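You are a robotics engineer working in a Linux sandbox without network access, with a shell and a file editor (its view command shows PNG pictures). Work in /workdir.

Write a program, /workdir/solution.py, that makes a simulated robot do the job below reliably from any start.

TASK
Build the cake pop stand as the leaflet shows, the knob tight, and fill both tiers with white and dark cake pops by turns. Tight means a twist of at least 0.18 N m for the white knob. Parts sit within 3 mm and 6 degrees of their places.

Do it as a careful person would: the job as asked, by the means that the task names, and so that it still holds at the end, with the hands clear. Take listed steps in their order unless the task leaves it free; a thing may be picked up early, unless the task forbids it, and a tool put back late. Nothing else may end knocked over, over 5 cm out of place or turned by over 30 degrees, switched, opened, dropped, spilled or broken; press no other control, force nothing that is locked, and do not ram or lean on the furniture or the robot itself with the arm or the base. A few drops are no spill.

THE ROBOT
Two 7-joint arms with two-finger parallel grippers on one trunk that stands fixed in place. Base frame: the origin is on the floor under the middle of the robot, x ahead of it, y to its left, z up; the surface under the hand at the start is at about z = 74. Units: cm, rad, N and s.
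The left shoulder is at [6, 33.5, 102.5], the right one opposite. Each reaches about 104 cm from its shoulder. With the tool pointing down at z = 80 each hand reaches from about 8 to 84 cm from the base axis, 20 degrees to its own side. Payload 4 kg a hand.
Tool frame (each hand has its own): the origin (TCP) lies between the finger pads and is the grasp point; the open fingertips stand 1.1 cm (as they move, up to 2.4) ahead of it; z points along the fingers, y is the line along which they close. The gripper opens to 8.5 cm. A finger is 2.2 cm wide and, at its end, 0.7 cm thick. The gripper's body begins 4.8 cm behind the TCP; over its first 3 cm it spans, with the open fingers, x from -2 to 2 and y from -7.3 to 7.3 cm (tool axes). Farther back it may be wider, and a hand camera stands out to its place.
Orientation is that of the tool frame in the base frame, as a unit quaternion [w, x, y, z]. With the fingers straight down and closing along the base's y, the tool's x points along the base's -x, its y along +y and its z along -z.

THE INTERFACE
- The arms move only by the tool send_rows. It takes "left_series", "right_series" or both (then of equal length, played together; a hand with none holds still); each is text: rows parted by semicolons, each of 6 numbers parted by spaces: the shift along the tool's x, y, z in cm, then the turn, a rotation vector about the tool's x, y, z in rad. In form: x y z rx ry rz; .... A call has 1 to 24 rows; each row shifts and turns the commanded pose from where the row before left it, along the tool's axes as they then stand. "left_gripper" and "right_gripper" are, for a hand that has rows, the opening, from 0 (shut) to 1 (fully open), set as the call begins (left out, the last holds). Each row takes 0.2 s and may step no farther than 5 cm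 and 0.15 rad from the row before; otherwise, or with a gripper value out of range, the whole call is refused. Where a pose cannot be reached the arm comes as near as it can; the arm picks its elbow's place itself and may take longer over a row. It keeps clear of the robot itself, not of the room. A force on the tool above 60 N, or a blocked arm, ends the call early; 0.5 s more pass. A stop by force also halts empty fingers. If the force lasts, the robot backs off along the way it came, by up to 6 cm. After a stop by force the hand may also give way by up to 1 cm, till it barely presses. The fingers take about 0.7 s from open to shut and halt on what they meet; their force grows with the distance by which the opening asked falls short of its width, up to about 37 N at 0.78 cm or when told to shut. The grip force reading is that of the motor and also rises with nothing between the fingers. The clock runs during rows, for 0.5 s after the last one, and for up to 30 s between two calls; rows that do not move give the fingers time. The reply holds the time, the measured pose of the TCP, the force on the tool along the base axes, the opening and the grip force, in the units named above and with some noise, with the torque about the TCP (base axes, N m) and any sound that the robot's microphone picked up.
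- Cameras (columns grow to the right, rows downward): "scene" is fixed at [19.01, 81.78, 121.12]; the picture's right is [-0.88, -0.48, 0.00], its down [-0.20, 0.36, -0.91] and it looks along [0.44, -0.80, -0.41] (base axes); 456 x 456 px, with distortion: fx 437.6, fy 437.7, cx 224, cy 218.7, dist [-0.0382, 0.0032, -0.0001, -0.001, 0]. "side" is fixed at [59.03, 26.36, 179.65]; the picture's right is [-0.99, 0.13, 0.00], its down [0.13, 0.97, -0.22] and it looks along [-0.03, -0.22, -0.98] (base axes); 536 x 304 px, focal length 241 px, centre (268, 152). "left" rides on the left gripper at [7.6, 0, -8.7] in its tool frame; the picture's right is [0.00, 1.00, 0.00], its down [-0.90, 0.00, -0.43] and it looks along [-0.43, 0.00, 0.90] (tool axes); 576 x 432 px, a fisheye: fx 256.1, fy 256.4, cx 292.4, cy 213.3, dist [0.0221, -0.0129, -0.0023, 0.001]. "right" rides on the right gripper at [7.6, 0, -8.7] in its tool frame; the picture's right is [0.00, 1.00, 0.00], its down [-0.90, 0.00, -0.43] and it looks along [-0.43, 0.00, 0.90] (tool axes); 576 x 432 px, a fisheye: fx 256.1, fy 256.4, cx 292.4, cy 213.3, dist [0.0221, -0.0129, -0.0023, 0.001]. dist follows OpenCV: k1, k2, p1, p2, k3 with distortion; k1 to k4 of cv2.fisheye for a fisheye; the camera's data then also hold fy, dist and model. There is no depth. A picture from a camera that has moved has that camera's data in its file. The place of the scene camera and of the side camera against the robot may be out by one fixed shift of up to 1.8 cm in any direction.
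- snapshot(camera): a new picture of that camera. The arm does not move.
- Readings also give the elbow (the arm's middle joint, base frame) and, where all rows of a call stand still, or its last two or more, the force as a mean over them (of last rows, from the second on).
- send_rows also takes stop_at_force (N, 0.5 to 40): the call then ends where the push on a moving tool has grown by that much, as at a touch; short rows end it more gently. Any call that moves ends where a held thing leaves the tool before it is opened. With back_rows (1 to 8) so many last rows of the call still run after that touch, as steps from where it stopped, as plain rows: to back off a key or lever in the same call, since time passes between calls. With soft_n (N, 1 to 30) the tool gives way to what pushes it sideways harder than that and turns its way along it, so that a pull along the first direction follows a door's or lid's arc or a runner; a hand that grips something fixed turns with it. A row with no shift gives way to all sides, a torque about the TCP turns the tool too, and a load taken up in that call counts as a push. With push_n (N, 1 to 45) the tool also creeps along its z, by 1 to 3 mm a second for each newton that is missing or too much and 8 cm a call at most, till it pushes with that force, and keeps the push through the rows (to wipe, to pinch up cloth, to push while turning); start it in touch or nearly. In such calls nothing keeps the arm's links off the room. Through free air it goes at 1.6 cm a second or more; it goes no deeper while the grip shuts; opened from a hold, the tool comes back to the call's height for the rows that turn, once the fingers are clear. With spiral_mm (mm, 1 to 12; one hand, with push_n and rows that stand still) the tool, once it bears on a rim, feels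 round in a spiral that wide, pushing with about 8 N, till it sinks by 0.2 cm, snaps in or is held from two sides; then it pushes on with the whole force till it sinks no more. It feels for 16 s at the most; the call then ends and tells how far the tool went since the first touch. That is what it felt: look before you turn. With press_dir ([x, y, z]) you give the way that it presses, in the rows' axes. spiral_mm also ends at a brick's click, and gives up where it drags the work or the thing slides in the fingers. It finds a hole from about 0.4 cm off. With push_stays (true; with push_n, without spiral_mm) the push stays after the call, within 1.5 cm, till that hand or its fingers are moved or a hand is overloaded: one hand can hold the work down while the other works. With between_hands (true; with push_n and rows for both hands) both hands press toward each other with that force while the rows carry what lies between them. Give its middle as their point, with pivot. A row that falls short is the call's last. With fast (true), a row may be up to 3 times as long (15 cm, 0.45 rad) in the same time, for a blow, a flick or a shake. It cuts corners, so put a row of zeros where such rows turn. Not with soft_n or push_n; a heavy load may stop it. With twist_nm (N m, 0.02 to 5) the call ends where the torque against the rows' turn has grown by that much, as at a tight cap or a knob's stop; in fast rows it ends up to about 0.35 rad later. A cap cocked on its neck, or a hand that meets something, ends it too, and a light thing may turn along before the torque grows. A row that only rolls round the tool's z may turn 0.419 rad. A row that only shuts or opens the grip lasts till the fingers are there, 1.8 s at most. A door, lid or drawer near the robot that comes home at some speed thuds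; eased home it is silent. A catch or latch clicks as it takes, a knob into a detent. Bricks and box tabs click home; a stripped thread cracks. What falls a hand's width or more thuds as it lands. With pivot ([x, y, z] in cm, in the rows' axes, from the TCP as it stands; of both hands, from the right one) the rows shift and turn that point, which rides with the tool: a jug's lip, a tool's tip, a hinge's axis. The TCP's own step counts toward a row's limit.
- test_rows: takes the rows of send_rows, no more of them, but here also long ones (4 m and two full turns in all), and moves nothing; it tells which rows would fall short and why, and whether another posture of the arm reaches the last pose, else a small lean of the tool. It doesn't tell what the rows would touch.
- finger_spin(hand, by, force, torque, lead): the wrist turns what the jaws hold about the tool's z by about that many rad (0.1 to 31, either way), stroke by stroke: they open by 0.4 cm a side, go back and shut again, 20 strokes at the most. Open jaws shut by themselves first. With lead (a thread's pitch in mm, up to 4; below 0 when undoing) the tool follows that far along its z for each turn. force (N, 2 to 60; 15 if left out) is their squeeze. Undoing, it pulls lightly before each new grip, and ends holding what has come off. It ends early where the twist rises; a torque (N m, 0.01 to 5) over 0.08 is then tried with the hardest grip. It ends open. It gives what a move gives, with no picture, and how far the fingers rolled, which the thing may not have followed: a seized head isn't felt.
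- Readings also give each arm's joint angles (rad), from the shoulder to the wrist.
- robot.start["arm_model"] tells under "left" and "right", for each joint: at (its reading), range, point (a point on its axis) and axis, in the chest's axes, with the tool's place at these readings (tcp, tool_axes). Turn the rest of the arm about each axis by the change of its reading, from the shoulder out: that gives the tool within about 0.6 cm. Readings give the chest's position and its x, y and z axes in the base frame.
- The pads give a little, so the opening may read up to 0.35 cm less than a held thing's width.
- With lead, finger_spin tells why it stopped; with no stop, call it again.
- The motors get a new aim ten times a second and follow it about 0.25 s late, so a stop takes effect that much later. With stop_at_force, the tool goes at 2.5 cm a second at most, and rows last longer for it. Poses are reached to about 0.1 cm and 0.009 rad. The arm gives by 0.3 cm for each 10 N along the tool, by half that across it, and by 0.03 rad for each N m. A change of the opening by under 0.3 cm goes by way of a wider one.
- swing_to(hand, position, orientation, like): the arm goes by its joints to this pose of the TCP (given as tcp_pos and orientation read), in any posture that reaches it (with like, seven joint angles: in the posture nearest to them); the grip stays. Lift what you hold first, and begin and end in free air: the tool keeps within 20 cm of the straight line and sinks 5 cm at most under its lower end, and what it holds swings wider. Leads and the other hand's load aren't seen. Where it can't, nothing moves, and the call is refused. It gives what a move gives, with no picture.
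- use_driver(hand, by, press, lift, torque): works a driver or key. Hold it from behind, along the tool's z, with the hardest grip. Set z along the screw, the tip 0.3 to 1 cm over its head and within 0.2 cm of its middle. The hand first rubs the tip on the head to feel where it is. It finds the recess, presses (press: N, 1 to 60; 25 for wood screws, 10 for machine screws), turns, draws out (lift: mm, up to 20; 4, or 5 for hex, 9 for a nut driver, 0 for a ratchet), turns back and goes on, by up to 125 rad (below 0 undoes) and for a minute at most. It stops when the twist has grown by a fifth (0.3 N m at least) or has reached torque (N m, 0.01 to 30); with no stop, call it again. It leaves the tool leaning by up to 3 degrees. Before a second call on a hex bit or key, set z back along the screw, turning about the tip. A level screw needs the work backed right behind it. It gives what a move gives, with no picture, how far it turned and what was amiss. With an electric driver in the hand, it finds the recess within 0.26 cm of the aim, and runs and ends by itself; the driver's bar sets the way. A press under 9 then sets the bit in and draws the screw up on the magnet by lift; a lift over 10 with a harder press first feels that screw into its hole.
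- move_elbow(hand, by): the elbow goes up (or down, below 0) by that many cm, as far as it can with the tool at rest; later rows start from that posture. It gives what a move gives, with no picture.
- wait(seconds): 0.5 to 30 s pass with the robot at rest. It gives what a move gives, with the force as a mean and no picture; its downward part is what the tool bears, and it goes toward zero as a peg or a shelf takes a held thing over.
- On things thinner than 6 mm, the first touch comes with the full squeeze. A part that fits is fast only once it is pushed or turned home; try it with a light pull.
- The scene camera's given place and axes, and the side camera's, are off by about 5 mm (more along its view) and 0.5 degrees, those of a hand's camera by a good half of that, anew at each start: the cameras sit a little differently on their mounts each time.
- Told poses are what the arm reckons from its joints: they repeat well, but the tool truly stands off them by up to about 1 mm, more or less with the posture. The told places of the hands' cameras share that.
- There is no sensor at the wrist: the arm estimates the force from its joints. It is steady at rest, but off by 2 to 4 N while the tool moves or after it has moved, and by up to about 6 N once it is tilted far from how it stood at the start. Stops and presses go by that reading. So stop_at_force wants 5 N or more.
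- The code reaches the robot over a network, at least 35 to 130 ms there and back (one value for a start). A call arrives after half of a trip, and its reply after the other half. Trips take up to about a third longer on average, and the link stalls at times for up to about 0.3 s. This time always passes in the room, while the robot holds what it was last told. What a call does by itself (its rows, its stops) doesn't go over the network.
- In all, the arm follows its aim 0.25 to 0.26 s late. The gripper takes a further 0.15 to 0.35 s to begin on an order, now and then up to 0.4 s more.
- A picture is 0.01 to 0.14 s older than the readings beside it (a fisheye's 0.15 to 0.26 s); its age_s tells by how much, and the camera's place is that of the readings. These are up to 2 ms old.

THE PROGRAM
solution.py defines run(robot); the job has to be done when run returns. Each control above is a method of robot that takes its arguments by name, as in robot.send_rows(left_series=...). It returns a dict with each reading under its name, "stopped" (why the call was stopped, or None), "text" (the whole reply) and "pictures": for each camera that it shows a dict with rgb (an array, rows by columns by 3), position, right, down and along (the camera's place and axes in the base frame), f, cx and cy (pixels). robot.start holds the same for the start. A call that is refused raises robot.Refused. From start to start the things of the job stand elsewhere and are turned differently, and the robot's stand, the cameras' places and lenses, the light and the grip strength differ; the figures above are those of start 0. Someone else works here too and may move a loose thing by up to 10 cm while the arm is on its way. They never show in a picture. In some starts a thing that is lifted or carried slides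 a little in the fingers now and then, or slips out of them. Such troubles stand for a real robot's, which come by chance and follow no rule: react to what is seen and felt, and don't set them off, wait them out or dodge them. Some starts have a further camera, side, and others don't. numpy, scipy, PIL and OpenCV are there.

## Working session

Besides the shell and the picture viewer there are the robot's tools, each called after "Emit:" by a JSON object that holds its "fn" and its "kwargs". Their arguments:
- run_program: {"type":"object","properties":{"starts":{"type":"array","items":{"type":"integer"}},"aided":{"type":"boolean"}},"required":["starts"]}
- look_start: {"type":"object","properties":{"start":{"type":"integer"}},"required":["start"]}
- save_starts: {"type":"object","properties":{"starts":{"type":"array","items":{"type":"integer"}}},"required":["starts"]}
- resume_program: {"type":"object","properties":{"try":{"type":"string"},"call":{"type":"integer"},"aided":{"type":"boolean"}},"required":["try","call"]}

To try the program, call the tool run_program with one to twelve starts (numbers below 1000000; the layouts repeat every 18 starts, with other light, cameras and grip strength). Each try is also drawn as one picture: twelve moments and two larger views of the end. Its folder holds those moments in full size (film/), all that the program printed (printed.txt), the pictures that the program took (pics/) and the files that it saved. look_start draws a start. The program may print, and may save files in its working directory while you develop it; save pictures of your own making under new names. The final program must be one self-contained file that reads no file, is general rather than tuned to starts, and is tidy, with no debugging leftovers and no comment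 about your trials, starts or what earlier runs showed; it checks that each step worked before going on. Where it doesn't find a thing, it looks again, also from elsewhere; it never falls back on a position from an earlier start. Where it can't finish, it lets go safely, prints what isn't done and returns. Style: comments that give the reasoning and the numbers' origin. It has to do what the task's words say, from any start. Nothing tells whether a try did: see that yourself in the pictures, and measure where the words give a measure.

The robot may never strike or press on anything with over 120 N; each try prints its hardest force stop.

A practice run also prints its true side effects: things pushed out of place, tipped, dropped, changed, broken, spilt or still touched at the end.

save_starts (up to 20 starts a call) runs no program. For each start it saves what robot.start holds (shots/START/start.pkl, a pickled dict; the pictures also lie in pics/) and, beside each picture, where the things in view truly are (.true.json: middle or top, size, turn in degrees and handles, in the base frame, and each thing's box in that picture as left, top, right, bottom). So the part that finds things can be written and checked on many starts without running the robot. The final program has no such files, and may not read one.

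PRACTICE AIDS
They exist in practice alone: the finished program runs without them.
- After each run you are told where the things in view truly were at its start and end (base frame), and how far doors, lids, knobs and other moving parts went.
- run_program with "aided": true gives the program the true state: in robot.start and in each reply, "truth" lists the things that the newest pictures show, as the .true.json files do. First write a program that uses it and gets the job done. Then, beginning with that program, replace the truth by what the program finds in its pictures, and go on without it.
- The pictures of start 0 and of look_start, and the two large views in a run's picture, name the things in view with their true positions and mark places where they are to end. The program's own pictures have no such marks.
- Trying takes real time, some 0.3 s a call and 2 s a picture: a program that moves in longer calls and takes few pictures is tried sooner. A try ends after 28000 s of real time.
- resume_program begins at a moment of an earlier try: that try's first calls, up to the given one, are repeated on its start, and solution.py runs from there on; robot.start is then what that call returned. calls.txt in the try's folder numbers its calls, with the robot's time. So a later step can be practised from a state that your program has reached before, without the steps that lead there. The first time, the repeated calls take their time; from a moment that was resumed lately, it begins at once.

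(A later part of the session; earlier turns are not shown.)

```bash
cd /workdir && cat src/a_base.py src/b_gripper.py src/c_view.py
```

```text
import itertools

import cv2
import numpy as np
from scipy import ndimage
from scipy.spatial.transform import Rotation

UP = np.array([0.0, 0.0, 1.0])
DOWN = np.diag([-1.0, 1.0, -1.0])       # tool axes with the fingers straight down
TAU = 2 * np.pi


class Trouble(Exception):
    """A step didn't go as planned; the text tells what was seen or felt."""


def unit(v):
    v = np.asarray(v, float)
    return v / (np.linalg.norm(v, axis=-1, keepdims=True) + 1e-12)


def norm(v):
    return np.linalg.norm(v, axis=-1)


def dot(a, b):
    return np.sum(a * b, -1)


def turn(vector):
    shape = np.shape(vector)
    return Rotation.from_rotvec(np.array(vector, float).reshape(-1, 3)).as_matrix().reshape(shape + (3,))


def turn_vector(matrix):
    return Rotation.from_matrix(matrix).as_rotvec()


def wrap(angle, period=TAU):
    return (angle + period / 2) % period - period / 2


def heading(angle):
    angle = np.asarray(angle, float)
    return np.stack([np.cos(angle), np.sin(angle), np.zeros_like(angle)], -1)


def bearing(v):
    v = np.asarray(v, float)
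    return np.arctan2(v[..., 1], v[..., 0])


def angle_between(a, b):
    return np.arccos(np.clip(dot(unit(a), unit(b)), -1, 1))


def shortest_turn(a, b):
    """The smallest rotation that takes direction a to direction b."""
    return turn(unit(np.cross(a, b)) * angle_between(a, b)[..., None])


def across(axis):
    """Two unit vectors square to the axis and to each other."""
    first = unit(np.cross(axis, [0.0, 1.0, 0.0] if abs(axis[1]) < 0.9 else [1.0, 0.0, 0.0]))
    return first, np.cross(axis, first)


def at_height(p, z):
    return np.array([p[0], p[1], z], float)


def ramp(value, zero, one):
    return np.clip((value - zero) / (one - zero), 0, 1)


# ------------------------------------------------------------------ the gripper

OPEN = 8.5
PAD_HALF_WIDTH = 1.1
PAD_THICKNESS = 0.75
CAMERA_PLACE = np.array([7.6, 0.0, -8.7])
CAMERA_TILT = 0.4443            # the camera looks along (-0.43, 0, 0.90) of the tool
CAMERA_AXES = turn([0, -CAMERA_TILT, 0]) @ turn([0, 0, np.pi / 2])


def fingertip(opening):
    """How far the fingertips stand ahead of the TCP: they swing forward as they shut."""
    return float(np.interp(opening, [1.5, 3.0, 4.5, 6.5, OPEN], [2.4, 2.35, 2.14, 1.7, 1.06]))


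def finger_boxes(opening):
    """Corners (low, high) in tool axes of boxes round the pads, their backs and the links."""
    half, tip = opening / 2, fingertip(opening)
    one = np.array([
        [[-PAD_HALF_WIDTH, half, tip - 3.75], [PAD_HALF_WIDTH, half + PAD_THICKNESS, tip]],
        [[-0.9, half + PAD_THICKNESS, tip - 3.75], [0.9, half + 1.25, tip - 0.6]],
        [[-1.5, half, tip - 5.2], [1.5, half + 1.8, tip - 3.7]],
        [[-1.5, half, tip - 5.2], [1.5, half + 3.3, tip - 4.1]],
        [[-1.9, min(half, 2.5), -9.5], [1.9, max(6.8, half + 3.2), tip - 5.0]]])
    other = np.sort(one * [1, -1, 1], axis=1)
    palm = [[[-2.0, -4.0, -10.0], [2.0, 4.0, -4.8]]]
    return np.concatenate([one, other, palm])


# What lies behind the palm: the base, its cable box, the camera, the camera's holder
# and the wrist, whose centre is 31 cm behind the TCP.
BODY_BOXES = np.array([
    [[-3.9, -3.9, -14.0], [3.9, 3.9, -7.0]],
    [[-5.3, -2.0, -12.4], [-3.0, 2.0, -8.2]],
    [[4.0, -1.5, -12.5], [10.2, 1.5, -8.2]],
    [[3.7, -4.7, -16.5], [8.0, 4.7, -14.0]],
    [[-4.5, -4.5, -36.0], [4.5, 4.5, -14.0]]])


def gripper_boxes(opening):
    """The fingers, and the body with 0.5 cm to spare for its cables and screws."""
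    return np.concatenate([finger_boxes(opening), BODY_BOXES + [[-0.5], [0.5]]])


def box_corners(box):
    return np.array(list(itertools.product(*box.T)))


def box_edges(box, spacing):
    """Points along the twelve edges of a box."""
    corners = box_corners(box)
    return np.concatenate([
        np.linspace(a, b, int(norm(b - a) / spacing) + 2)
        for a, b in itertools.combinations(corners, 2) if np.count_nonzero(a != b) == 1])


# ------------------------------------------------------------------ pictures

LIGHT, WARM, YELLOW = range(3)


class View:
    """A hand camera's picture, in channels that don't depend on exposure or colour cast.

    LIGHT is 1 on the table.  WARM, log(red / blue), ignores shade: 0 on the table and on
    white parts, 0.2 on white chocolate, 0.65 on wood.  YELLOW is high on brass alone.
    """

    def __init__(self, picture, side, tcp, opening, mount):
        self.side, self.tcp, self.opening = side, np.array(tcp, float), opening
        told = np.array([picture['right'], picture['down'], picture['along']], float).T
        self.tool = turn(turn_vector(told @ CAMERA_AXES.T))
        self.focal = np.array([picture['f'], picture.get('fy', picture['f'])])
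        self.centre = np.array([picture['cx'], picture['cy']])
        self.dist = np.array(picture['dist'], float)
        rgb = cv2.GaussianBlur(np.asarray(picture['rgb'], np.float32), (0, 0), 0.7)
        self.size, self.ball_maps = rgb.shape[:2], None
        self.set_mount(mount)
        rgb = (rgb + 2) / (self.table_colour(rgb) + 2)
        red, green, blue = np.moveaxis(np.log(cv2.GaussianBlur(rgb, (0, 0), 0.6)), -1, 0)
        self.channels = [np.float32(c) for c in (rgb.mean(-1), red - blue, 2 * green - red - blue)]

    def set_mount(self, mount):
        """mount: the camera's shift and turn, in tool axes, from its nominal place."""
        self.position = self.tcp + self.tool @ (CAMERA_PLACE + mount[:3])
        self.axes = self.tool @ turn(mount[3:]) @ CAMERA_AXES
        # The lens's image circle ends about 1.1 rad off its axis.
        self.inside = np.zeros(self.size, np.uint8)
        cv2.circle(self.inside, tuple(int(c) for c in self.centre), int(1.07 * self.focal[0]), 1, -1)
        self.inside[:2] = self.inside[-2:] = 0
        self.free = self.inside.copy()
        for box in finger_boxes(self.opening):
            self.hide(self.from_tool(box_edges(box, 1.0)))

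    def table_colour(self, rgb):
        """The table is the least warm of the bright surfaces."""
        pixels = rgb[self.free > 0][::7]
        pixels = pixels[pixels.sum(1) >= np.percentile(pixels.sum(1), 65)]
        warmth = np.log((pixels[:, 0] + 2) / (pixels[:, 2] + 2))
        return np.median(pixels[warmth < np.percentile(warmth, 25) + 0.06], axis=0)

    def hide(self, points):
        """Takes the hull of these points, and 3 px round it, out of the usable picture."""
        hull = cv2.convexHull(np.int32(self.project(points).round()))
        cv2.fillConvexPoly(self.free, hull, 0)
        cv2.polylines(self.free, [hull], True, 0, 6)

    def from_tool(self, points):
        return self.tcp + points @ self.tool.T

    def project(self, points):
        q = (points - self.position) @ self.axes
        off = np.hypot(q[..., 0], q[..., 1]) + 1e-9
        angle = np.minimum(np.arctan2(off, q[..., 2]), 1.4)
        a2, k = angle * angle, self.dist
        scale = angle * (1 + a2 * (k[0] + a2 * (k[1] + a2 * (k[2] + a2 * k[3])))) / off
        return q[..., :2] * scale[..., None] * self.focal + self.centre

    def lookup(self, image, pixels, how=cv2.INTER_LINEAR):
        # cv2.remap takes maps of under 32767 rows and columns.
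        flat = np.float32(pixels).reshape(-1, 2)
        padded = np.pad(flat, ((0, -len(flat) % 256 or 256), (0, 0))).reshape(-1, 256, 2)
        values = cv2.remap(image, padded, None, how, borderMode=cv2.BORDER_REPLICATE)
        return values.ravel()[:len(flat)].reshape(pixels.shape[:-1])

    def read(self, channel, points):
        """The channel where these points of the room appear; NaN where they can't be seen."""
        pixels = self.project(points)
        seen = self.lookup(self.free, pixels, cv2.INTER_NEAREST)
        return np.where(seen, self.lookup(self.channels[channel], pixels), np.nan)

    def sees(self, points):
        return self.lookup(self.free, self.project(points), cv2.INTER_NEAREST) > 0


class Edge:
    """Points of an outline, with the way along it and the way out of the thing.

    sign tells whether the channel is higher inside (1), lower (-1) or either (0).
    """

    def __init__(self, points, along, outward, channel, sign):
        self.points, self.along, self.outward = np.broadcast_arrays(points, along, outward)
        self.channel, self.sign = channel, sign
        self.shown = np.ones(len(self.points), bool)

    def facing(self, view):
        """Where the wall under this edge faces the camera."""
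        return np.sum(self.outward * (view.position - self.points), -1) > 0

    def only(self, shown):
        self.shown = self.shown & shown
        return self


def circle(centre, axis, radius, count, channel, sign):
    first, second = across(axis)
    angle = (np.arange(count)[:, None] + 0.5) * TAU / count
    outward = np.cos(angle) * first + np.sin(angle) * second
    return Edge(centre + radius * outward, np.cross(axis, outward), outward, channel, sign)


def line(a, b, outward, count, channel, sign):
    return Edge(np.linspace(a, b, count), unit(b - a), outward, channel, sign)


def ball_outline(centre, radius, view, count, channel, sign):
    sight = centre - view.position
    share = (radius / norm(sight)) ** 2
    return circle(centre - share * sight, unit(sight), radius * np.sqrt(1 - share), count, channel, sign)


def flanks(a, b, radius, view, count, channel, sign):
    """The two straight outlines of a cylinder from a to b."""
    axis = unit(b - a)
    toward = view.position - a
    toward = toward - axis * (toward @ axis)
    share = min(radius / norm(toward), 0.99)
    sideways = np.cross(axis, unit(toward)) * np.sqrt(1 - share ** 2)
    outwards = [unit(toward) * share + sign_ * sideways for sign_ in (1, -1)]
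    return [line(a + radius * out, b + radius * out, out, count, channel, sign) for out in outwards]


def find_steps(view, edge, reach, mask):
    """Looks across an edge, reach pixels to each side, for the nearest strong step.

    Returns the pixels found, the normals there, which points are in view and how clear
    each step is, from 0 to 1.
    """
    pixels = view.project(edge.points)
    along = unit(view.project(edge.points + 0.01 * edge.along) - pixels)
    normal = along[:, ::-1] * [1, -1]
    outward = view.project(edge.points + 0.01 * edge.outward) - pixels
    normal *= np.where(np.sum(normal * outward, -1) < 0, -1, 1)[:, None]
    offsets = np.arange(-reach - 1.5, reach + 1.6, 0.5)
    track = pixels[:, None] + offsets[:, None] * normal[:, None]
    profile = sum(view.lookup(view.channels[edge.channel], track + s * along[:, None]) for s in (-1, 0, 1)) / 3
    slope = (profile[:, :-4] - profile[:, 4:]) / 2
    slope = slope * edge.sign if edge.sign else np.abs(slope)
    offsets = offsets[2:-2]
    before, here, after = slope[:, :-2], slope[:, 1:-1], slope[:, 2:]
    merit = np.where((here >= before) & (here > after), here, 0) * np.exp(-0.5 * (offsets[1:-1] / reach) ** 2)
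    rows, best = np.arange(len(pixels)), merit.argmax(1)
    before, here, after = before[rows, best], here[rows, best], after[rows, best]
    shift = offsets[1:-1][best] + 0.25 * (before - after) / np.minimum(before - 2 * here + after, -1e-6)
    seen = edge.shown & view.lookup(mask, track[:, [2, -3]], cv2.INTER_NEAREST).all(1)
    # Grain makes slopes of up to about 0.008 a pixel.
    clarity = seen * (merit[rows, best] > 0) * ramp(here, 0.006, 0.025)
    return pixels + shift[:, None] * normal, normal, seen, clarity


class Fit:
    """Moves a thing's outline onto the steps in the pictures.

    outline(values, view) gives the thing's edges; spread tells how far each value may be
    off its start.  Afterwards: values, seen (points in view) and support (the share of
    them that lie within 1.2 px of a step).
    """

    def __init__(self, views, outline, start, spread, reaches=(6, 4, 2.5, 2), on_gripper=False):
        start, spread = np.array(start, float), np.array(spread, float)
        # One more value: blur and shade push all steps in or out by the same fraction of a pixel.
        state, width = np.zeros(len(start) + 1), np.append(spread, 0.5)

        def pixels(values):
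            return np.concatenate([view.project(np.concatenate([e.points for e in outline(values, view)]))
                                   for view in views])

        for reach in reaches:
            values = start + state[:-1] * spread
            steps = [find_steps(view, edge, reach, view.inside if on_gripper else view.free)
                     for view in views for edge in outline(values, view)]
            target, normal, seen, clarity = (np.concatenate(part) for part in zip(*steps))
            now = pixels(values)
            gap = np.sum((target - now) * normal, -1)
            slopes = [np.sum((pixels(values + nudge) - now) * normal, -1) / 1e-3 for nudge in np.diag(spread * 1e-3)]
            jacobian = np.stack(slopes + [np.full(len(gap), width[-1])], -1)
            gap += jacobian[:, :-1] @ state[:-1]
            for scale in np.geomspace(reach / 2, max(reach / 4, 0.5), 8):
                weight = clarity / (1 + ((gap - jacobian @ state) / scale) ** 2) ** 2
                weighted = jacobian.T * weight
                state = np.linalg.solve(weighted @ jacobian + np.eye(len(state)), weighted @ gap)
        self.values = start + state[:-1] * spread
        self.error = np.sqrt(np.diag(np.linalg.inv(weighted @ jacobian + np.eye(len(state)))))[:-1] * spread
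        self.swell = state[-1] * width[-1]
        self.misses = np.where(clarity, gap - jacobian @ state, np.nan)[seen]
        self.seen = int(seen.sum())
        self.support = np.sum(clarity * (abs(gap - jacobian @ state) < 1.2)) / max(self.seen, 1)


def pad_outline(view, opening):
    """The pads' outline against the table.

    Their edges are rounded, so it lies 0.13 to 0.19 cm inside the corners of a sharp box.
    """
    inner, tip, side = 0.985 * opening / 2, fingertip(opening) - 0.185, 0.966
    outer = inner + 0.83
    lines = [([-side, inner, tip - 3.3], [-side, inner, tip - 0.5], [0, -1, 0], 14),
             ([-0.6, inner, tip], [0.6, inner, tip], [0, -1, 0], 8),
             ([side, inner + 0.2, tip], [side, outer - 0.15, tip], [0, 0, 1], 6),
             ([side, outer, tip - 0.15], [side, outer, tip - 0.6], [0, 1, 0], 4)]
    return [line(view.from_tool(mirror * a), view.from_tool(mirror * b), view.tool @ (mirror * out), count, LIGHT, -1)
            for mirror in np.array([[1, 1, 1], [1, -1, 1]]) for a, b, out, count in lines]


def fit_mount(views):
    """Where a hand's camera truly sits, from the pads in pictures taken with the nominal mount."""
    def outline(mount, view):
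        # To a camera that is off, the pads seem off the other way.
        back = view.tool @ turn(-mount[3:]) @ view.tool.T
        nominal = view.from_tool(CAMERA_PLACE)
        edges = pad_outline(view, round(2 * view.opening) / 2)
        for edge in edges:
            edge.points = nominal + (edge.points - nominal - view.tool @ mount[:3]) @ back.T
        return edges

    # A shift of 1 cm moves the pads by 20 px, too far for one fit: it begins from several sides.
    starts = [np.array([x, y, 0, 0, 0, 0]) for x in (-0.6, 0, 0.6) for y in (-0.4, 0.4)]
    fits = [Fit(views, outline, start, [0.5] * 3 + [0.005] * 3, (12, 8, 4, 2.5, 2), True) for start in starts]
    return max(fits, key=lambda fit: fit.support)
```

```bash
cd /workdir && cat src/d_things.py src/e_world.py
```

```text
# ------------------------------------------------------------------ the things of the job
# All sizes are in cm, measured from pictures and by touch.

TABLE = 74.0
TRAY_HALF = np.array([10.0, 11.5])
TRAY_FLOOR, TRAY_RIM = TABLE + 0.4, TABLE + 1.1
BLOCK_HALF = np.array([9.0, 12.2])
BLOCK_TOP = TABLE + 3.6
BLOCK_HOLES = np.array([[x, y] for x, ys in ((-7, (-7, 0, 7)), (0, (-10.5, -3.5, 3.5, 10.5)), (7, (-7, 0, 7)))
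                        for y in ys])
FOOT_RADIUS, FOOT_TOP, FOOT_HOLE_RING = 9.5, TABLE + 2.8, 7.7
ROD_RADIUS, ROD_TOP = 0.4, TABLE + 13.5
TIER_RADIUS, TIER_HOLE_RING, HUB_HEIGHT = 5.2, 3.9, 2.0
HOLE_DEPTH, BLOCK_HOLE_DEPTH = 2.0, 3.05
BALL_RADIUS, STICK_RADIUS, STICK_LENGTH = 1.55, 0.2, 9.45      # length from the ball's centre
CUP_RADIUS, CUP_TOP = 5.0, TABLE + 12
COLOURS = ('white', 'dark')

# The parts in the leaflet's order, each with its radius where it is gripped and its height.
PARTS = {'column': (1.5, 4.0), 'tier': (1.4, 4.4), 'collar': (1.1, 1.2), 'knob': (1.45, 3.0)}
NAMES = {'white': 'white cake pop', 'dark': 'dark cake pop', 'column': 'white column', 'tier': 'upper tier',
         'collar': 'brass collar', 'knob': 'white knob'}
# The height of each part's underside in the finished stand.
SEATS = dict(zip(PARTS, FOOT_TOP + np.cumsum([0] + [height for _, height in PARTS.values()])))
TIER_TOP = SEATS['collar'] - HUB_HEIGHT


def beyond(*overs):
    """The distance from a solid, given how far a point lies beyond faces that are square to each other."""
    return np.sqrt(sum(np.maximum(over, 0) ** 2 for over in overs)) + np.minimum(np.maximum.reduce(overs), 0)


def cylinder_gap(points, origin, axis, radius, length):
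    offset = points - origin
    along = offset @ axis
    aside = np.sqrt(np.maximum(np.einsum('...i,...i', offset, offset) - along ** 2, 0))
    return beyond(aside - radius, abs(along - length / 2) - length / 2)


def beads(points, radius=0.0):
    """Spheres as rows of x, y, z and radius."""
    points = np.reshape(points, (-1, 3))
    return np.column_stack([points, np.full(len(points), radius)])


def rim(centre, axis, radius):
    return beads(circle(centre, axis, radius, int(7 * radius) + 4, None, 0).points)


class Thing:
    """A part or a cake pop.

    origin is the middle of a part's top, or of a pop's ball.  axis runs from there through
    the thing, and points down once it is in place.  spoke points at one of the tier's holes.

    Like every obstacle it has gap(points), the distance to its faces, and beads(), spheres
    along its edges.  Two solids can only meet with an edge or corner of one of them.
    """

    def __init__(self, kind, origin, axis=-UP, spoke=None):
        self.kind, self.is_pop = kind, kind in COLOURS
        self.radius, self.length = (BALL_RADIUS, STICK_LENGTH) if self.is_pop else PARTS[kind]
        self.origin, self.axis = np.array(origin, float), unit(axis)
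        if spoke is None:
            spoke = heading(0.0) if abs(self.axis[2]) > 0.985 else UP
        self.spoke = unit(spoke - self.axis * (spoke @ self.axis))

    def at(self, distance):
        return self.origin + np.multiply.outer(distance, self.axis)

    @property
    def end(self):
        return self.at(self.length)

    @property
    def upright(self):
        return self.axis[2] < -0.985

    @property
    def frame(self):
        return np.column_stack([self.spoke, np.cross(self.axis, self.spoke), self.axis])

    def moved(self, rotation, shift):
        return Thing(self.kind, rotation @ self.origin + shift, rotation @ self.axis, rotation @ self.spoke)

    def nudged(self, values):
        """Shifted by values[:3] and turned about its origin by values[3:]."""
        rotation = turn(values[3:])
        return Thing(self.kind, self.origin + values[:3], rotation @ self.axis, rotation @ self.spoke)

    def holes(self):
        """The tier's four holes."""
        side = np.cross(self.axis, self.spoke)
        return self.at(HUB_HEIGHT) + TIER_HOLE_RING * np.array([self.spoke, side, -self.spoke, -side])

    def cylinders(self):
        """Each as its distance from the origin, its radius and its length."""
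        if self.is_pop:
            return [(0, STICK_RADIUS, STICK_LENGTH)]
        disc = [(HUB_HEIGHT, TIER_RADIUS, self.length - HUB_HEIGHT)] * (self.kind == 'tier')
        return [(0, self.radius, self.length)] + disc

    def gap(self, points):
        gaps = [cylinder_gap(points, self.at(start), self.axis, *size) for start, *size in self.cylinders()]
        return np.minimum.reduce(gaps + [norm(points - self.origin) - BALL_RADIUS] * self.is_pop)

    def beads(self):
        if self.is_pop:
            stick = beads(self.at(np.linspace(1.8, STICK_LENGTH - STICK_RADIUS, 9)), STICK_RADIUS)
            return np.vstack([beads(self.origin, BALL_RADIUS), stick])
        return np.vstack([rim(self.at(start + share * length), self.axis, radius)
                          for start, radius, length in self.cylinders() for share in (0, 0.5, 1)])

    def outline(self, view):
        if self.is_pop:
            return self.ball_edges(view) + self.stick_edges(view)
        if self.kind == 'tier':
            return self.tier_edges(view)
        # Of the two ends, the camera sees the face of the one that is turned to it.
        top_shows = (view.position - self.origin) @ self.axis < 0
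        end_shows = (view.position - self.end) @ self.axis > 0
        channel = YELLOW if self.kind == 'collar' else LIGHT
        # The knob's top is chamfered and has no bore.
        top = circle(self.origin, self.axis, self.radius - 0.25 * (self.kind == 'knob'), 24, channel, 1)
        end = circle(self.end, self.axis, self.radius, 24, channel, 1)
        bores = [circle(self.origin, self.axis, 0.42, 12, LIGHT, -1).only(top_shows and self.kind != 'knob'),
                 circle(self.end, self.axis, 0.42, 12, LIGHT, -1).only(end_shows)]
        sides = flanks(self.at(0.3), self.at(self.length - 0.3), self.radius, view, 2 * int(self.length + 1), channel,
                       1 if self.kind == 'collar' else 0)
        steep = abs(unit(self.origin - view.position) @ self.axis) > 0.95
        if self.kind == 'collar':
            top.only(top.facing(view) != top_shows)
            end.only(end.facing(view) != end_shows)
        else:
            # White things fade into their own shade where they touch the table.
            top.only(top_shows | (top.facing(view) & (top.outward[:, 2] > 0.3)))
            end.only(end_shows | (end.facing(view) & (end.outward[:, 2] > 0.3)))
        return [top, end, *bores, *(side.only(not steep) for side in sides)]

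    def tier_edges(self, view):
        face = self.at(HUB_HEIGHT)
        edges = wood_rim(lambda *cue: circle(face, self.axis, TIER_RADIUS, 48, *cue), view)
        edges += [hole_edge(hole, -self.axis) for hole in self.holes()]
        return edges + [circle(self.origin, self.axis, 0.42, 12, LIGHT, -1)]

    def ball_edges(self, view):
        cue = (WARM, 0) if self.kind == 'white' else (LIGHT, -1)
        return [ball_outline(self.origin, BALL_RADIUS, view, 48, *cue)]

    def stick_edges(self, view):
        edges = flanks(self.at(2.2), self.at(STICK_LENGTH - 0.4), STICK_RADIUS, view, 14, LIGHT, 1)
        for edge in edges:
            edge.only(~over_balls(edge.points, self.origin, view))
        return edges

    def tip_edges(self, view):
        """The last of the stick, white against the wood."""
        end = circle(self.end, self.axis, STICK_RADIUS, 16, WARM, -1)
        return [end.only(end.facing(view)), *flanks(self.at(STICK_LENGTH - 2.5), self.at(STICK_LENGTH - 0.2),
                                                    STICK_RADIUS, view, 6, WARM, -1)]


def over_balls(points, centres, view):
    """Which points show within the outline of one of these balls, whose swirl would mislead."""
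    sights = np.reshape(centres, (-1, 3)) - view.position
    return np.any(unit(points - view.position) @ unit(sights).T > np.cos(1.2 * BALL_RADIUS / norm(sights)), -1)


def wood_rim(make, view):
    """The top edge of a wooden thing: against the table, or against its own darker wall."""
    far, near = make(WARM, 1), make(LIGHT, 1)
    return [far.only(~far.facing(view)), near.only(near.facing(view))]


def hole_edge(hole, up=UP):
    # A hole is countersunk; its dark part shows 0.33 cm in radius, just under the surface.
    return circle(hole - 0.07 * up, up, 0.33, 12, LIGHT, -1)


class Slab:
    """Something flat on the table: its middle (x, y) and its turn about the vertical."""

    def __init__(self, x, y, yaw):
        self.values = np.array([x, y, yaw], float)
        self.middle, self.yaw = np.array([x, y, 0.0]), yaw
        self.axes = turn(UP * yaw)

    def centre(self, z):
        return at_height(self.middle, z)

    def point(self, xy, z):
        return self.middle + np.asarray(xy, float) @ self.axes[:, :2].T + z * UP

    def local(self, points):
        return ((points - self.middle) @ self.axes)[..., :2]

    def box_gap(self, points, half, top):
        x, y = np.moveaxis(abs(self.local(points)) - half, -1, 0)
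        return beyond(x, y, points[..., 2] - top)

    def border(self, half, z):
        corners = self.point(half * np.array([[1, 1], [1, -1], [-1, -1], [-1, 1], [1, 1]]), z)
        return beads([np.linspace(a, b, 20, endpoint=False) for a, b in zip(corners, corners[1:])])

    def sides(self, half, z, channel, sign):
        edges = []
        for out in np.array([[1, 0], [0, 1], [-1, 0], [0, -1]]):
            along = out[::-1] * (half - 1.5)
            edges.append(line(self.point(out * half - along, z), self.point(out * half + along, z),
                              self.axes[:, :2] @ out, 16, channel, sign))
        return edges


class Foot(Slab):
    def holes(self):
        return self.point(FOOT_HOLE_RING * heading(np.pi / 2 + np.arange(6) * TAU / 6)[:, :2], FOOT_TOP)

    def gap(self, points):
        return cylinder_gap(points, self.centre(FOOT_TOP), -UP, FOOT_RADIUS, 20)

    def beads(self):
        return rim(self.centre(FOOT_TOP), UP, FOOT_RADIUS)

    def outline(self, view):
        edges = wood_rim(lambda *cue: circle(self.centre(FOOT_TOP), UP, FOOT_RADIUS, 48, *cue), view)
        return edges + [hole_edge(hole) for hole in self.holes()]


class Rod(Foot):
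    def gap(self, points):
        return cylinder_gap(points, self.centre(ROD_TOP), -UP, ROD_RADIUS, 20)

    def beads(self):
        return beads([self.centre(z) for z in np.linspace(FOOT_TOP, ROD_TOP - 0.25, 14)], ROD_RADIUS)


class Block(Slab):
    def holes(self):
        return self.point(BLOCK_HOLES, BLOCK_TOP)

    def gap(self, points):
        return self.box_gap(points, BLOCK_HALF, BLOCK_TOP)

    def beads(self):
        return self.border(BLOCK_HALF, BLOCK_TOP)

    def outline(self, view):
        edges = [edge for i in range(4)
                 for edge in wood_rim(lambda *cue: self.sides(BLOCK_HALF, BLOCK_TOP, *cue)[i], view)]
        return edges + [hole_edge(hole) for hole in self.holes()]


class Tray(Slab):
    def gap(self, points):
        hollow = np.minimum(-self.box_gap(points, TRAY_HALF - 0.5, 1000), points[..., 2] - TRAY_FLOOR)
        return np.maximum(self.box_gap(points, TRAY_HALF, TRAY_RIM), hollow)

    def beads(self):
        return np.vstack([self.border(TRAY_HALF - inset, TRAY_RIM) for inset in (0, 0.5)])

    def outline(self, view):
        return [edge.only(~edge.facing(view)) for edge in self.sides(TRAY_HALF, TRAY_RIM, LIGHT, -1)]


class Leaflet(Slab):
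    """An A3 card that leans back by 30 degrees; the middle is that of its lower edge."""
    HALF_WIDTH, HEIGHT, LEAN = 21.0, 30.5, np.pi / 6

    def __init__(self, x, y, yaw):
        super().__init__(x, y, yaw)
        self.card = self.axes @ turn([0, self.LEAN, 0])     # x: into the card, y: left, z: up the card

    def printed(self, left, up):
        return self.middle + TABLE * UP + self.card @ [0, left, up]

    def gap(self, points):
        """The card counts as solid from its face back, and as 0.5 cm larger than it is."""
        into, left, up = np.moveaxis((points - self.printed(0, 0)) @ self.card, -1, 0)
        return beyond(-into, abs(left) - self.HALF_WIDTH, up - self.HEIGHT) - 0.5

    def beads(self):
        return beads([self.printed(side * self.HALF_WIDTH, up) for side in (1, -1) for up in range(31)], 0.5)

    def outline(self, view):
        # The view from above is a brown disc; the stand beside it ends in a flatter arc.
        disc = circle(self.printed(-10.1, 5.1), self.card[:, 0], 3.4, 24, WARM, 1)
        arc = circle(self.printed(10.0, 5.6), self.card[:, 0], 3.9, 36, WARM, 1)
        return [disc, arc.only(arc.outward @ self.card[:, 2] < -0.7)]


class Cup(Slab):
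    """It stands at the edge of the pictures, so it counts as 0.5 cm wider than it is."""

    def gap(self, points):
        return cylinder_gap(points, self.centre(CUP_TOP), -UP, CUP_RADIUS + 0.5, 20)

    def beads(self):
        return rim(self.centre(CUP_TOP), UP, CUP_RADIUS + 0.5)

    def outline(self, view):
        top = circle(self.centre(CUP_TOP), UP, CUP_RADIUS, 36, WARM, -1)
        sides = flanks(self.centre(TABLE + 4), self.centre(CUP_TOP - 1), CUP_RADIUS - 0.2, view, 10, WARM, -1)
        return [top.only(~top.facing(view)), *sides]


class Bench:
    """The table, the wall behind it, and the next table to the right with other people's things."""

    def gap(self, points):
        return np.minimum.reduce([points[..., 2] - TABLE, 98 - points[..., 0], points[..., 1] + 60])

    def beads(self):
        return beads([])


def fit_slab(slab, views, spread=(0.5, 0.5, 0.04), reaches=(6, 4, 2.5, 2)):
    fit = Fit(views, lambda values, view: type(slab)(*values).outline(view), slab.values, spread, reaches)
    return type(slab)(*fit.values), fit


def fit_thing(thing, views, spread, reaches=(6, 4, 2.5, 2)):
    fit = Fit(views, lambda values, view: thing.nudged(values).outline(view), np.zeros(6), spread, reaches)
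    return thing.nudged(fit.values), fit


# ------------------------------------------------------------------ what is known of the room

class Hole:
    """A hole for a stick; colour is what the leaflet wants in it, or None in the drying block."""

    def __init__(self, owner, index, mouth, depth, colour):
        self.owner, self.index, self.mouth, self.depth, self.colour = owner, index, mouth, depth, colour
        self.ball = mouth + (STICK_LENGTH - depth) * UP

    def holds(self, pop):
        # A stick has some play in its hole, and may not have gone all the way in.
        return pop.is_pop and norm(pop.origin - self.ball - 0.3 * UP) < 1.3


class World:
    def __init__(self):
        self.foot = self.block = self.tray = self.leaflet = self.cup = None
        self.things = []        # the pops, and the parts that are not on the rod
        self.built = []         # the kinds of the parts on the rod
        self.tier_turn = np.pi / 4      # from the foot's x axis to a hole of the tier, as the leaflet shows

    def seat(self, kind):
        """A part as it sits in the finished stand."""
        return Thing(kind, self.foot.centre(SEATS[kind] + PARTS[kind][1]), -UP, heading(self.foot.yaw + self.tier_turn))

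    def holes(self):
        """In the leaflet's view from above, the foot's left hole and the tier's far left one are dark."""
        owners = [('block', self.block.holes(), BLOCK_HOLE_DEPTH)] if self.block else []
        if 'tier' in self.built:
            owners.append(('tier', self.seat('tier').holes(), HOLE_DEPTH))
        owners.append(('foot', self.foot.holes(), HOLE_DEPTH))
        return [Hole(owner, i, mouth, depth, None if owner == 'block' else COLOURS[(i + 1) % 2])
                for owner, mouths, depth in owners for i, mouth in enumerate(mouths)]

    def pop_in(self, hole):
        return next(filter(hole.holds, self.things), None)

    def hole_of(self, thing):
        return next((hole for hole in self.holes() if hole.holds(thing)), None)

    def fixtures(self):
        found = [Bench()] + [slab for slab in (self.foot, self.block, self.tray, self.leaflet, self.cup) if slab]
        return found + [self.seat(kind) for kind in self.built]

    def obstacles(self, *without):
        rod = [Rod(*self.foot.values)] if self.foot else []
        return self.fixtures() + rod + [thing for thing in self.things if thing not in without]

    def room(self, points):
        """The free space round points, leaving the loose things out."""
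        return np.minimum.reduce([fixture.gap(points) for fixture in self.fixtures()])

    def floor(self, point):
        """The height of the flat surface under a point."""
        heights = np.array([TIER_TOP, BLOCK_TOP, FOOT_TOP, TRAY_FLOOR, TABLE])
        heights = heights[heights < max(point[2], TABLE + 0.1)]
        return heights[np.argmax(self.room(at_height(point, 0) + (heights[:, None] - 0.05) * UP) < 0)]

    def hides(self, view, points):
        """Which points the foot, the block or the tier hide: the line of sight comes out through their top."""
        tops = [(self.foot, FOOT_TOP), (self.block, BLOCK_TOP), ('tier' in self.built and self.seat('tier'), TIER_TOP)]
        sight, hidden = view.position - points, False
        for solid, top in tops:
            if solid:
                rise = top - 0.1 - points[..., 2:]
                hidden = hidden | ((rise[..., 0] > 0) & (solid.gap(points + sight * rise / sight[..., 2:]) < 0.3))
        return hidden


def box_gaps(points, boxes):
    """The distance from each point to the nearest of the boxes."""
    return beyond(*(np.maximum(boxes[:, 0, i] - points[..., i, None], points[..., i, None] - boxes[:, 1, i])
                    for i in range(3))).min(-1)


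def gripper_gaps(poses, boxes, obstacles, held=None):
    """How near the gripper, with what it holds, comes to each obstacle: one column for each."""
    corners = np.vstack([beads(box_corners(box)) for box in boxes])
    spheres = np.vstack([corners, held.beads()]) if held else corners
    centres = poses.to_room(spheres[:, :3])
    low, high = boxes[:, 0].min(0) - 4, boxes[:, 1].max(0) + 4
    columns = []
    for obstacle in obstacles:
        edges = obstacle.beads()
        # A pop is all beads, so the gripper's corners tell nothing new about it.
        first = len(corners) * getattr(obstacle, 'is_pop', False)
        faces = (obstacle.gap(centres[:, first:]) - spheres[first:, 3]).min(1, initial=9.0)
        local = poses.to_tool(edges[:, :3])
        near = np.all((local > low) & (local < high), -1)
        gaps = np.full(near.shape, 9.0)
        gaps[near] = box_gaps(local[near], boxes)
        columns.append(np.minimum(faces, (gaps - edges[:, 3]).min(1, initial=9.0)))
    return np.column_stack(columns)
```

```bash
cd /workdir && cat src/g_find.py
```

```text
# ------------------------------------------------------------------ finding things

CELL = 0.25
GRID = np.stack(np.meshgrid(np.arange(28, 100, CELL), np.arange(-52, 68, CELL), [0.0], indexing='ij'), -1)[:, :, 0]


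def trust(view, points):
    """Near and steep views count most."""
    sight = view.position - points
    distance = norm(sight)
    return ramp(sight[..., 2] / distance, 0.4, 0.9) * np.minimum(25 / distance, 1.2) ** 2


def fuse(views, points, score):
    """The mean over the views of score(view, points), which is NaN where a view can't tell."""
    total, weights = 0.0, 0.15      # a lone poor view is not believed
    for view in views:
        value = score(view, points)
        weight = trust(view, points) * np.isfinite(value)
        total, weights = total + weight * np.nan_to_num(value), weights + weight
    return total / weights


def woodiness(view, points):
    return ramp(view.read(WARM, points), 0.2, 0.45)


def best_patch(plan, depth_inside, band, yaws=(0.0,)):
    """Where a shape best fits the plan: high within `band` of its border, low just outside.

    depth_inside(x, y) tells how far inside the shape a point lies.  Returns score, x, y, yaw.
    """
    x, y = np.mgrid[-18:18 + CELL:CELL, -18:18 + CELL:CELL]
    found = []
    for yaw in yaws:
        depth = depth_inside(x * np.cos(yaw) + y * np.sin(yaw), y * np.cos(yaw) - x * np.sin(yaw))
        inside, outside = (depth > 0.1) & (depth < band), (depth < -0.2) & (depth > -0.3 - min(band, 1))
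        score = cv2.filter2D(np.float32(plan), -1, np.float32(inside / inside.sum() - outside / outside.sum()))
        cell = np.unravel_index(score.argmax(), score.shape)
        found.append((score[cell], *GRID[cell][:2], yaw))
    return max(found)


def best_rectangle(plan, half, band):
    return best_patch(plan, lambda x, y: np.minimum(half[0] - abs(x), half[1] - abs(y)), band,
                      np.radians(np.arange(-90, 90, 3)))


def best_disc(plan, radius):
    return best_patch(plan, lambda x, y: radius - np.hypot(x, y), radius)[:3]


def hole_pattern_yaw(views, centre, ring, count):
    """The bearing of one of `count` dark holes that are spread evenly round a centre."""
    yaws = np.radians(np.arange(0, 360 / count, 1.0))
    spokes = heading(yaws[:, None] + np.arange(count) * TAU / count)

    def darkness(view, points):
        round_it = (view.read(LIGHT, points - 0.7 * spokes) + view.read(LIGHT, points + 0.7 * spokes)) / 2
        return 1 - view.read(LIGHT, points) / round_it

    return yaws[fuse(views, centre + ring * spokes, darkness).sum(1).argmax()]


def near_views(views, point, count=5):
    """The views that show a point best."""
    merits = [trust(view, point) * view.sees(point + 1.5 * heading(np.arange(6) * TAU / 6)).mean() for view in views]
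    return [views[i] for i in np.argsort(merits)[::-1][:count] if merits[i] > 0.03]


def find_wood(views):
    """The foot, the drying block, the loose tier and the leaflet; None for what isn't seen."""
    plan = fuse(views, GRID + (FOOT_TOP + 0.4) * UP, woodiness)
    foot = block = tier = leaflet = None
    score, x, y = best_disc(plan, FOOT_RADIUS)
    if score > 0.5:
        centre = np.array([x, y, FOOT_TOP])
        near = near_views(views, centre)
        yaw = wrap(hole_pattern_yaw(near, centre, FOOT_HOLE_RING, 6) - np.pi / 2, TAU / 6)
        foot, _ = fit_slab(Foot(x, y, yaw), near)
        plan[norm(GRID - foot.middle) < FOOT_RADIUS + 1] = 0
    score, *place = best_rectangle(plan, BLOCK_HALF, 9)
    if score > 0.4:
        block, _ = fit_slab(Block(*place), near_views(views, np.array([*place[:2], BLOCK_TOP])))
        plan[np.all(abs(block.local(GRID)) < BLOCK_HALF + 1, -1)] = 0
    score, x, y = best_disc(plan, TIER_RADIUS)
    if score > 0.55:
        tier = Thing('tier', [x, y, TABLE + 0.2 + PARTS['tier'][1]])
        near = near_views(views, tier.origin)
        tier.spoke = heading(hole_pattern_yaw(near, tier.at(HUB_HEIGHT), TIER_HOLE_RING, 4))
        tier, _ = fit_thing(tier, near, [0.5, 0.5, 0.3, 1e-4, 1e-4, 0.05])
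        plan[norm(GRID - at_height(tier.origin, 0)) < TIER_RADIUS + 1] = 0
    # The two brown pictures of the leaflet's lowest row are 20 cm apart, and at this
    # height they lie 1.9 cm behind its lower edge.
    score, x, y, yaw = best_patch(plan, lambda x, y: 2.8 - np.hypot(1.4 * x, abs(y) - 10), 3,
                                  np.radians(np.arange(-24, 25, 3)))
    if score > 0.35:
        leaflet = Leaflet(x - 1.9 * np.cos(yaw), y - 1.9 * np.sin(yaw), yaw)
        leaflet, _ = fit_slab(leaflet, near_views(views, leaflet.printed(0, 5)), (0.7, 0.7, 0.05), (9, 6, 4, 2.5))
    return foot, block, tier, leaflet


def find_tray(views):
    """The tray, by its dark rim; the wooden things have dark edges too, and are left out."""
    points = GRID + (TRAY_RIM - 0.3) * UP
    wood = ndimage.binary_dilation(fuse(views, points, woodiness) > 0.3, iterations=5)
    plan = fuse(views, points, lambda view, points: 1 - view.read(LIGHT, points))
    ridge = np.clip(ndimage.white_tophat(plan, 7), 0, 0.15) / 0.15
    score, *place = best_rectangle(ridge * ~wood, TRAY_HALF, 0.6)
    if score > 0.15:
        return fit_slab(Tray(*place), near_views(views, np.array([*place[:2], TRAY_FLOOR])), reaches=(4, 2.5, 2))[0]


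def find_cup(views):
    """The cup is the one blue thing: blue from its unglazed foot up to its rim."""
    def blueness(view, points):
        return np.fmin(*(ramp(view.read(WARM, points + z * UP), -0.06, -0.14) for z in (TABLE + 3, CUP_TOP - 0.3)))

    score, x, y = best_disc(fuse(views, GRID, blueness), CUP_RADIUS)
    if score > 0.1:
        near = near_views(views, np.array([x, y, CUP_TOP - 4]), 3)
        return fit_slab(Cup(x, y, 0.0), near, (2, 2, 1e-3), (20, 12, 6, 3))[0]


def peaks(score, least, count, gap=2.0):
    """The places of the highest local maxima in a plan."""
    tops = np.argwhere((score == ndimage.maximum_filter(score, int(2 * gap / CELL))) & (score > least))
    return [GRID[tuple(cell)] for cell in sorted(tops, key=lambda cell: -score[tuple(cell)])[:count]]


def bright_disc(view, points, radius):
    """How well a plan shows a white disc that is brighter than its surroundings on every side."""
    light = view.read(LIGHT, points)
    steps = []
    for way in heading(np.arange(12) * TAU / 12)[:, :2] / CELL:
        inner, outer = (np.roll(light, np.int32(np.round(-way * r)), (0, 1)) for r in (radius - 0.5, radius + 0.5))
        steps.append(np.clip(np.log(inner / outer) / 0.15, -1, 1))
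    colour = ndimage.gaussian_filter(view.read(WARM, points), 2, truncate=2)
    return np.mean(steps, 0) * ramp(abs(colour), 0.13, 0.07)


BALL_SIZES = np.geomspace(7, 36, 10)        # radii in pixels


def ball_maps(view):
    """For white and for dark, and for each of BALL_SIZES: how much each pixel looks like a ball's middle."""
    light, warm, yellow = view.channels
    cream = ramp(warm, 0.04, 0.10) * ramp(warm, 0.42, 0.28) * ramp(light, 0.35, 0.5)
    # A dark ball is taken together with its white swirl.
    brown = ramp(light, 0.58, 0.42) * ramp(warm, 0.1, 0.2) * ramp(yellow, 0.09, 0.03)
    brown = cv2.morphologyEx(np.float32(brown), cv2.MORPH_CLOSE, cv2.getStructuringElement(cv2.MORPH_ELLIPSE, (7, 7)))
    maps = np.zeros((2, len(BALL_SIZES)) + view.size, np.float32)
    for i, size in enumerate(BALL_SIZES):
        reach = int(1.5 * size)
        distance = np.hypot(*np.mgrid[-reach:reach + 1, -reach:reach + 1]) / size
        inside, ring = distance < 0.95, (distance > 1.15) & (distance < 1.5)
        kernel = np.float32(inside / inside.sum() - ring / ring.sum())
        shows = cv2.filter2D(np.float32(view.free), -1, np.float32(inside / inside.sum())) > 0.85
        for j, plane in enumerate((cream * (1 - brown), brown)):
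            maps[j, i] = np.where(shows, cv2.filter2D(np.float32(plane * view.free), -1, kernel), np.nan)
    return maps


def ball_votes(view, points):
    """Both colours' scores for a ball at each point; NaN out of view."""
    if view.ball_maps is None:
        view.ball_maps = np.float16(ball_maps(view))
    column, row = np.int32(view.project(points).round()).T
    size = view.focal[0] * BALL_RADIUS / norm(points - view.position)
    level = np.int32(np.interp(size, BALL_SIZES, np.arange(len(BALL_SIZES))).round())
    return np.float32(view.ball_maps[:, level, row.clip(0, view.size[0] - 1), column.clip(0, view.size[1] - 1)])


def find_balls(views, room, count):
    """Up to `count` balls of each colour, as (colour, centre, score); room(points) is the free space round points.

    A ball has to show at the same place in the room, and in the right size, from two
    sides.  Once it is found, the pixels it covers no longer vote, so that rays through two
    different balls can't make up a third.
    """
    layers = []
    for z in np.arange(TABLE + BALL_RADIUS, TIER_TOP + STICK_LENGTH, 0.7):
        points = GRID[::2, ::2].reshape(-1, 3) + z * UP
        liked = sum(np.nan_to_num(ball_votes(view, points)).max(0) > 0.25 for view in views)
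        layers.append(points[liked >= 2])
    points = np.concatenate(layers)
    points = points[room(points) > BALL_RADIUS - 0.7]
    votes = np.array([ball_votes(view, points) for view in views])
    weights = np.array([trust(view, points) + 0.05 for view in views]) * np.isfinite(votes[:, 0])
    votes, wanted, balls = np.nan_to_num(votes), np.array([count, count]), []
    while wanted.any() and len(points):
        score = np.sum(votes * weights[:, None], 0) / (weights.sum(0) + 0.5)
        score *= (np.sum((votes > 0.25) & (weights[:, None] > 0), 0) >= 2) & (wanted[:, None] > 0)
        colour, best = np.unravel_index(score.argmax(), score.shape)
        if score[colour, best] < 0.17:
            break
        centre = points[best]
        balls.append((COLOURS[colour], centre, score[colour, best]))
        wanted[colour] -= 1
        weights[:, norm(points - centre) < 2.3] = 0
        for i, view in enumerate(views):
            sight = centre - view.position
            weights[i, angle_between(points - view.position, sight) < 1.2 * BALL_RADIUS / norm(sight)] = 0
    return balls


def directions(count):
    """Unit vectors spread evenly over the sphere."""
    z = np.linspace(-1, 1, count)
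    return heading(np.arange(count) * np.pi * (3 - np.sqrt(5))) * np.sqrt(1 - z * z)[:, None] + z[:, None] * UP


def stick_scores(views, world, centre, axes, balls):
    """For each axis, how well a thin white line runs that way from a ball."""
    points = centre + np.linspace(2.1, STICK_LENGTH - 0.3, 12)[:, None] * axes[:, None]

    def ridge(view, points):
        aside = 0.5 * unit(np.cross(axes[:, None], points - view.position))
        light, warm = ([view.read(channel, points + side * aside) for side in (0, 1, -1)] for channel in (LIGHT, WARM))
        brighter = np.log(light[0] / np.maximum(*light[1:]))
        whiter = np.minimum(*warm[1:]) - warm[0]
        value = np.clip(np.maximum(brighter / 0.08, whiter / 0.15), -0.3, 1)
        return np.where(over_balls(points, balls, view) | world.hides(view, points), np.nan, value)

    return fuse(views, points, ridge).mean(1)


def find_stick(views, world, centre, balls):
    """The axis of the stick on a loose ball, and its score."""
    axes = directions(12000)
    gaps = world.room(centre + np.linspace(2, STICK_LENGTH, 9)[:, None] * axes[:, None]).min(1)
    # A loose stick goes through nothing, and rests on something.  It points up only where
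    # it leans on the foot or the block, and then by 45 degrees at most.
    possible = (gaps > -0.2) & (axes[:, 2] < 0.7)
    axes, afloat = axes[possible], ramp(abs(gaps[possible] - STICK_RADIUS), 0, 2.0) ** 0.5
    scores = stick_scores(views, world, centre, axes, balls) * (1 - 0.4 * afloat)
    return axes[scores.argmax()], scores.max()


def fit_ball(colour, centre, views, spread=(0.4, 0.4, 0.4), reaches=(6, 4, 2.5, 2)):
    return Fit(views, lambda origin, view: Thing(colour, origin).ball_edges(view), centre, spread, reaches)


def find_pops(views, world):
    """The cake pops, five of each colour at most, and those of them whose sticks don't show well."""
    balls = []
    for colour, centre, score in find_balls(views, world.room, 7):
        fit = fit_ball(colour, centre, near_views(views, centre))
        # Patches of print or shade can pass for a ball's colour, but have no round outline.
        if fit.support > 0.4:
            balls.append((score * fit.support, Thing(colour, fit.values)))
    balls = [ball for _, ball in sorted(balls, key=lambda pair: -pair[0])]
    balls = [ball for colour in COLOURS for ball in [ball for ball in balls if ball.kind == colour][:5]]
    pops, doubtful = [], []
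    for ball in balls:
        hole, near = world.hole_of(ball), near_views(views, ball.origin)
        if hole:
            pops.append(Thing(ball.kind, ball.origin, hole.mouth - hole.depth * UP - ball.origin))
            continue
        # Shade under a ball makes it seem up to 0.4 cm higher than it lies.
        lying = at_height(ball.origin, world.floor(ball.origin) + BALL_RADIUS)
        if norm(lying - ball.origin) < 0.55:
            ball.origin = fit_ball(ball.kind, lying, near, (0.3, 0.3, 1e-3), (3, 2)).values
        axis, score = find_stick(near, world, ball.origin, [other.origin for other in balls])
        pops.append(Thing(ball.kind, ball.origin, axis))
        doubtful += pops[-1:] * int(score < 0.45)
        pops[-1].dbg = (score,)
    return pops, doubtful


def resting_poses(kind, place, world):
    """How a small part may rest at a place."""
    length = PARTS[kind][1]
    return [Thing(kind, at_height(place, world.floor(at_height(place, BLOCK_TOP + 1)) + length))]


def find_part(kind, views, world):
    """The column, the collar or the knob; None if it isn't seen."""
    radius, length = PARTS[kind]

    def likeness(view, points):
        if kind == 'collar':
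            return ndimage.gaussian_filter(ramp(view.read(YELLOW, points), 0.2, 0.45), 3, truncate=2)
        return bright_disc(view, points, radius - 0.2 * (kind == 'knob'))

    found = []
    for place in peaks(fuse(views, GRID + (TABLE + 0.2 + length) * UP, likeness), 0.2, 4):
        near = near_views(views, at_height(place, TABLE + length))
        for guess in resting_poses(kind, place, world):
            thing, fit = fit_thing(guess, near, [0.4, 0.4] + [1e-3] * 4)
            found.append((fit.support, thing))
    # The column passes for the knob with a support of up to 0.5, but is found first.
    found = [(support, thing) for support, thing in found
             if support > 0.45 and all(other.gap(thing.at(length / 2)) > 0.5 for other in world.obstacles()[1:])]
    return max(found, key=lambda pair: pair[0])[1] if found else None


# ------------------------------------------------------------------ second looks

def hide_thing(view, thing):
    if thing.is_pop:
        view.hide(ball_outline(thing.origin, BALL_RADIUS, view, 16, None, 0).points)
        view.hide(np.vstack([edge.points for edge in flanks(thing.origin, thing.end, STICK_RADIUS, view, 2, None, 0)]))
    else:
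        view.hide(thing.beads()[:, :3])


def resight(thing, view, world):
    """A resting thing anew from one close picture, or None if it is no longer there.

    What it rests on gives its height, which one picture could not.
    """
    def outline(values, view):
        edges = placed(values).ball_edges(view) if hole else placed(values).outline(view)
        return [edge.only(~world.hides(view, edge.points)) for edge in edges]

    def placed(values):
        return thing.nudged(np.array([*values[:2], 0, 0, 0, values[2]]))

    hole = world.hole_of(thing)
    fit = Fit([view], outline, np.zeros(3), [0.4, 0.4, 0.06], (9, 6, 4, 2.5, 2))
    print('   resight', thing.kind, fit.values.round(2), fit.seen, '%.2f' % fit.support)
    if fit.seen >= 12 and fit.support > 0.4 and norm(fit.values[:2]) < 0.9:
        return placed(fit.values)


def sight_held(arm, view):
    """The held thing as the hand's camera shows it, or None."""
    load = arm.load
    x, y, z = arm.pose.axes.T

    def placed(values):
        # Between the pads a thing can slide and pivot, but it stays in the middle.
        return load.nudged(np.concatenate([values[0] * x + values[1] * z, values[2] * y + values[3] * load.axis]))

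    def outline(values, view):
        return placed(values).ball_edges(view) if load.is_pop else placed(values).outline(view)

    fit = Fit([view], outline, np.zeros(4), [0.15, 0.1, 0.01, 0.02], (6, 4, 2.5, 2))
    print('   held', load.kind, fit.values.round(2), fit.error.round(2), fit.seen, '%.2f %.2f' % (fit.support, fit.swell))
    if fit.support > 0.4:
        return placed(fit.values)


def sight_stick(pop, view):
    """A held pop with its stick's tip where it shows against the wood, or None."""
    axes = directions(60000)
    axes = axes[angle_between(axes, pop.axis) < 0.45]
    inside, outside = (pop.origin + np.array(distances)[:, None] * axes[:, None]
                       for distances in (STICK_LENGTH - np.linspace(0.15, 2.5, 6), [STICK_LENGTH + 1.2]))

    def whiter(points):
        aside = 0.5 * unit(np.cross(axes[:, None], points - view.position))
        middle, left, right = (view.read(WARM, points + side * aside) for side in (0, 1, -1))
        return np.nan_to_num(np.clip((np.minimum(left, right) - middle) / 0.3, 0, 1)).mean(1)

    scores = whiter(inside) - whiter(outside) - 0.5 * angle_between(axes, pop.axis)
    guess = Thing(pop.kind, pop.origin, axes[scores.argmax()])

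    def placed(values):
        return guess.nudged(np.concatenate([np.zeros(3), guess.frame[:, :2] @ values]))

    fit = Fit([view], lambda values, view: placed(values).tip_edges(view), np.zeros(2), [0.04, 0.04], (4, 2.5, 2))
    print('   stick', '%.2f' % scores.max(), fit.values.round(3), fit.error.round(3), fit.seen, '%.2f %.2f' % (fit.support, fit.swell), 'turned %.1f' % np.degrees(angle_between(placed(fit.values).axis, pop.axis)))
    if fit.support > 0.5:
        return placed(fit.values)
```

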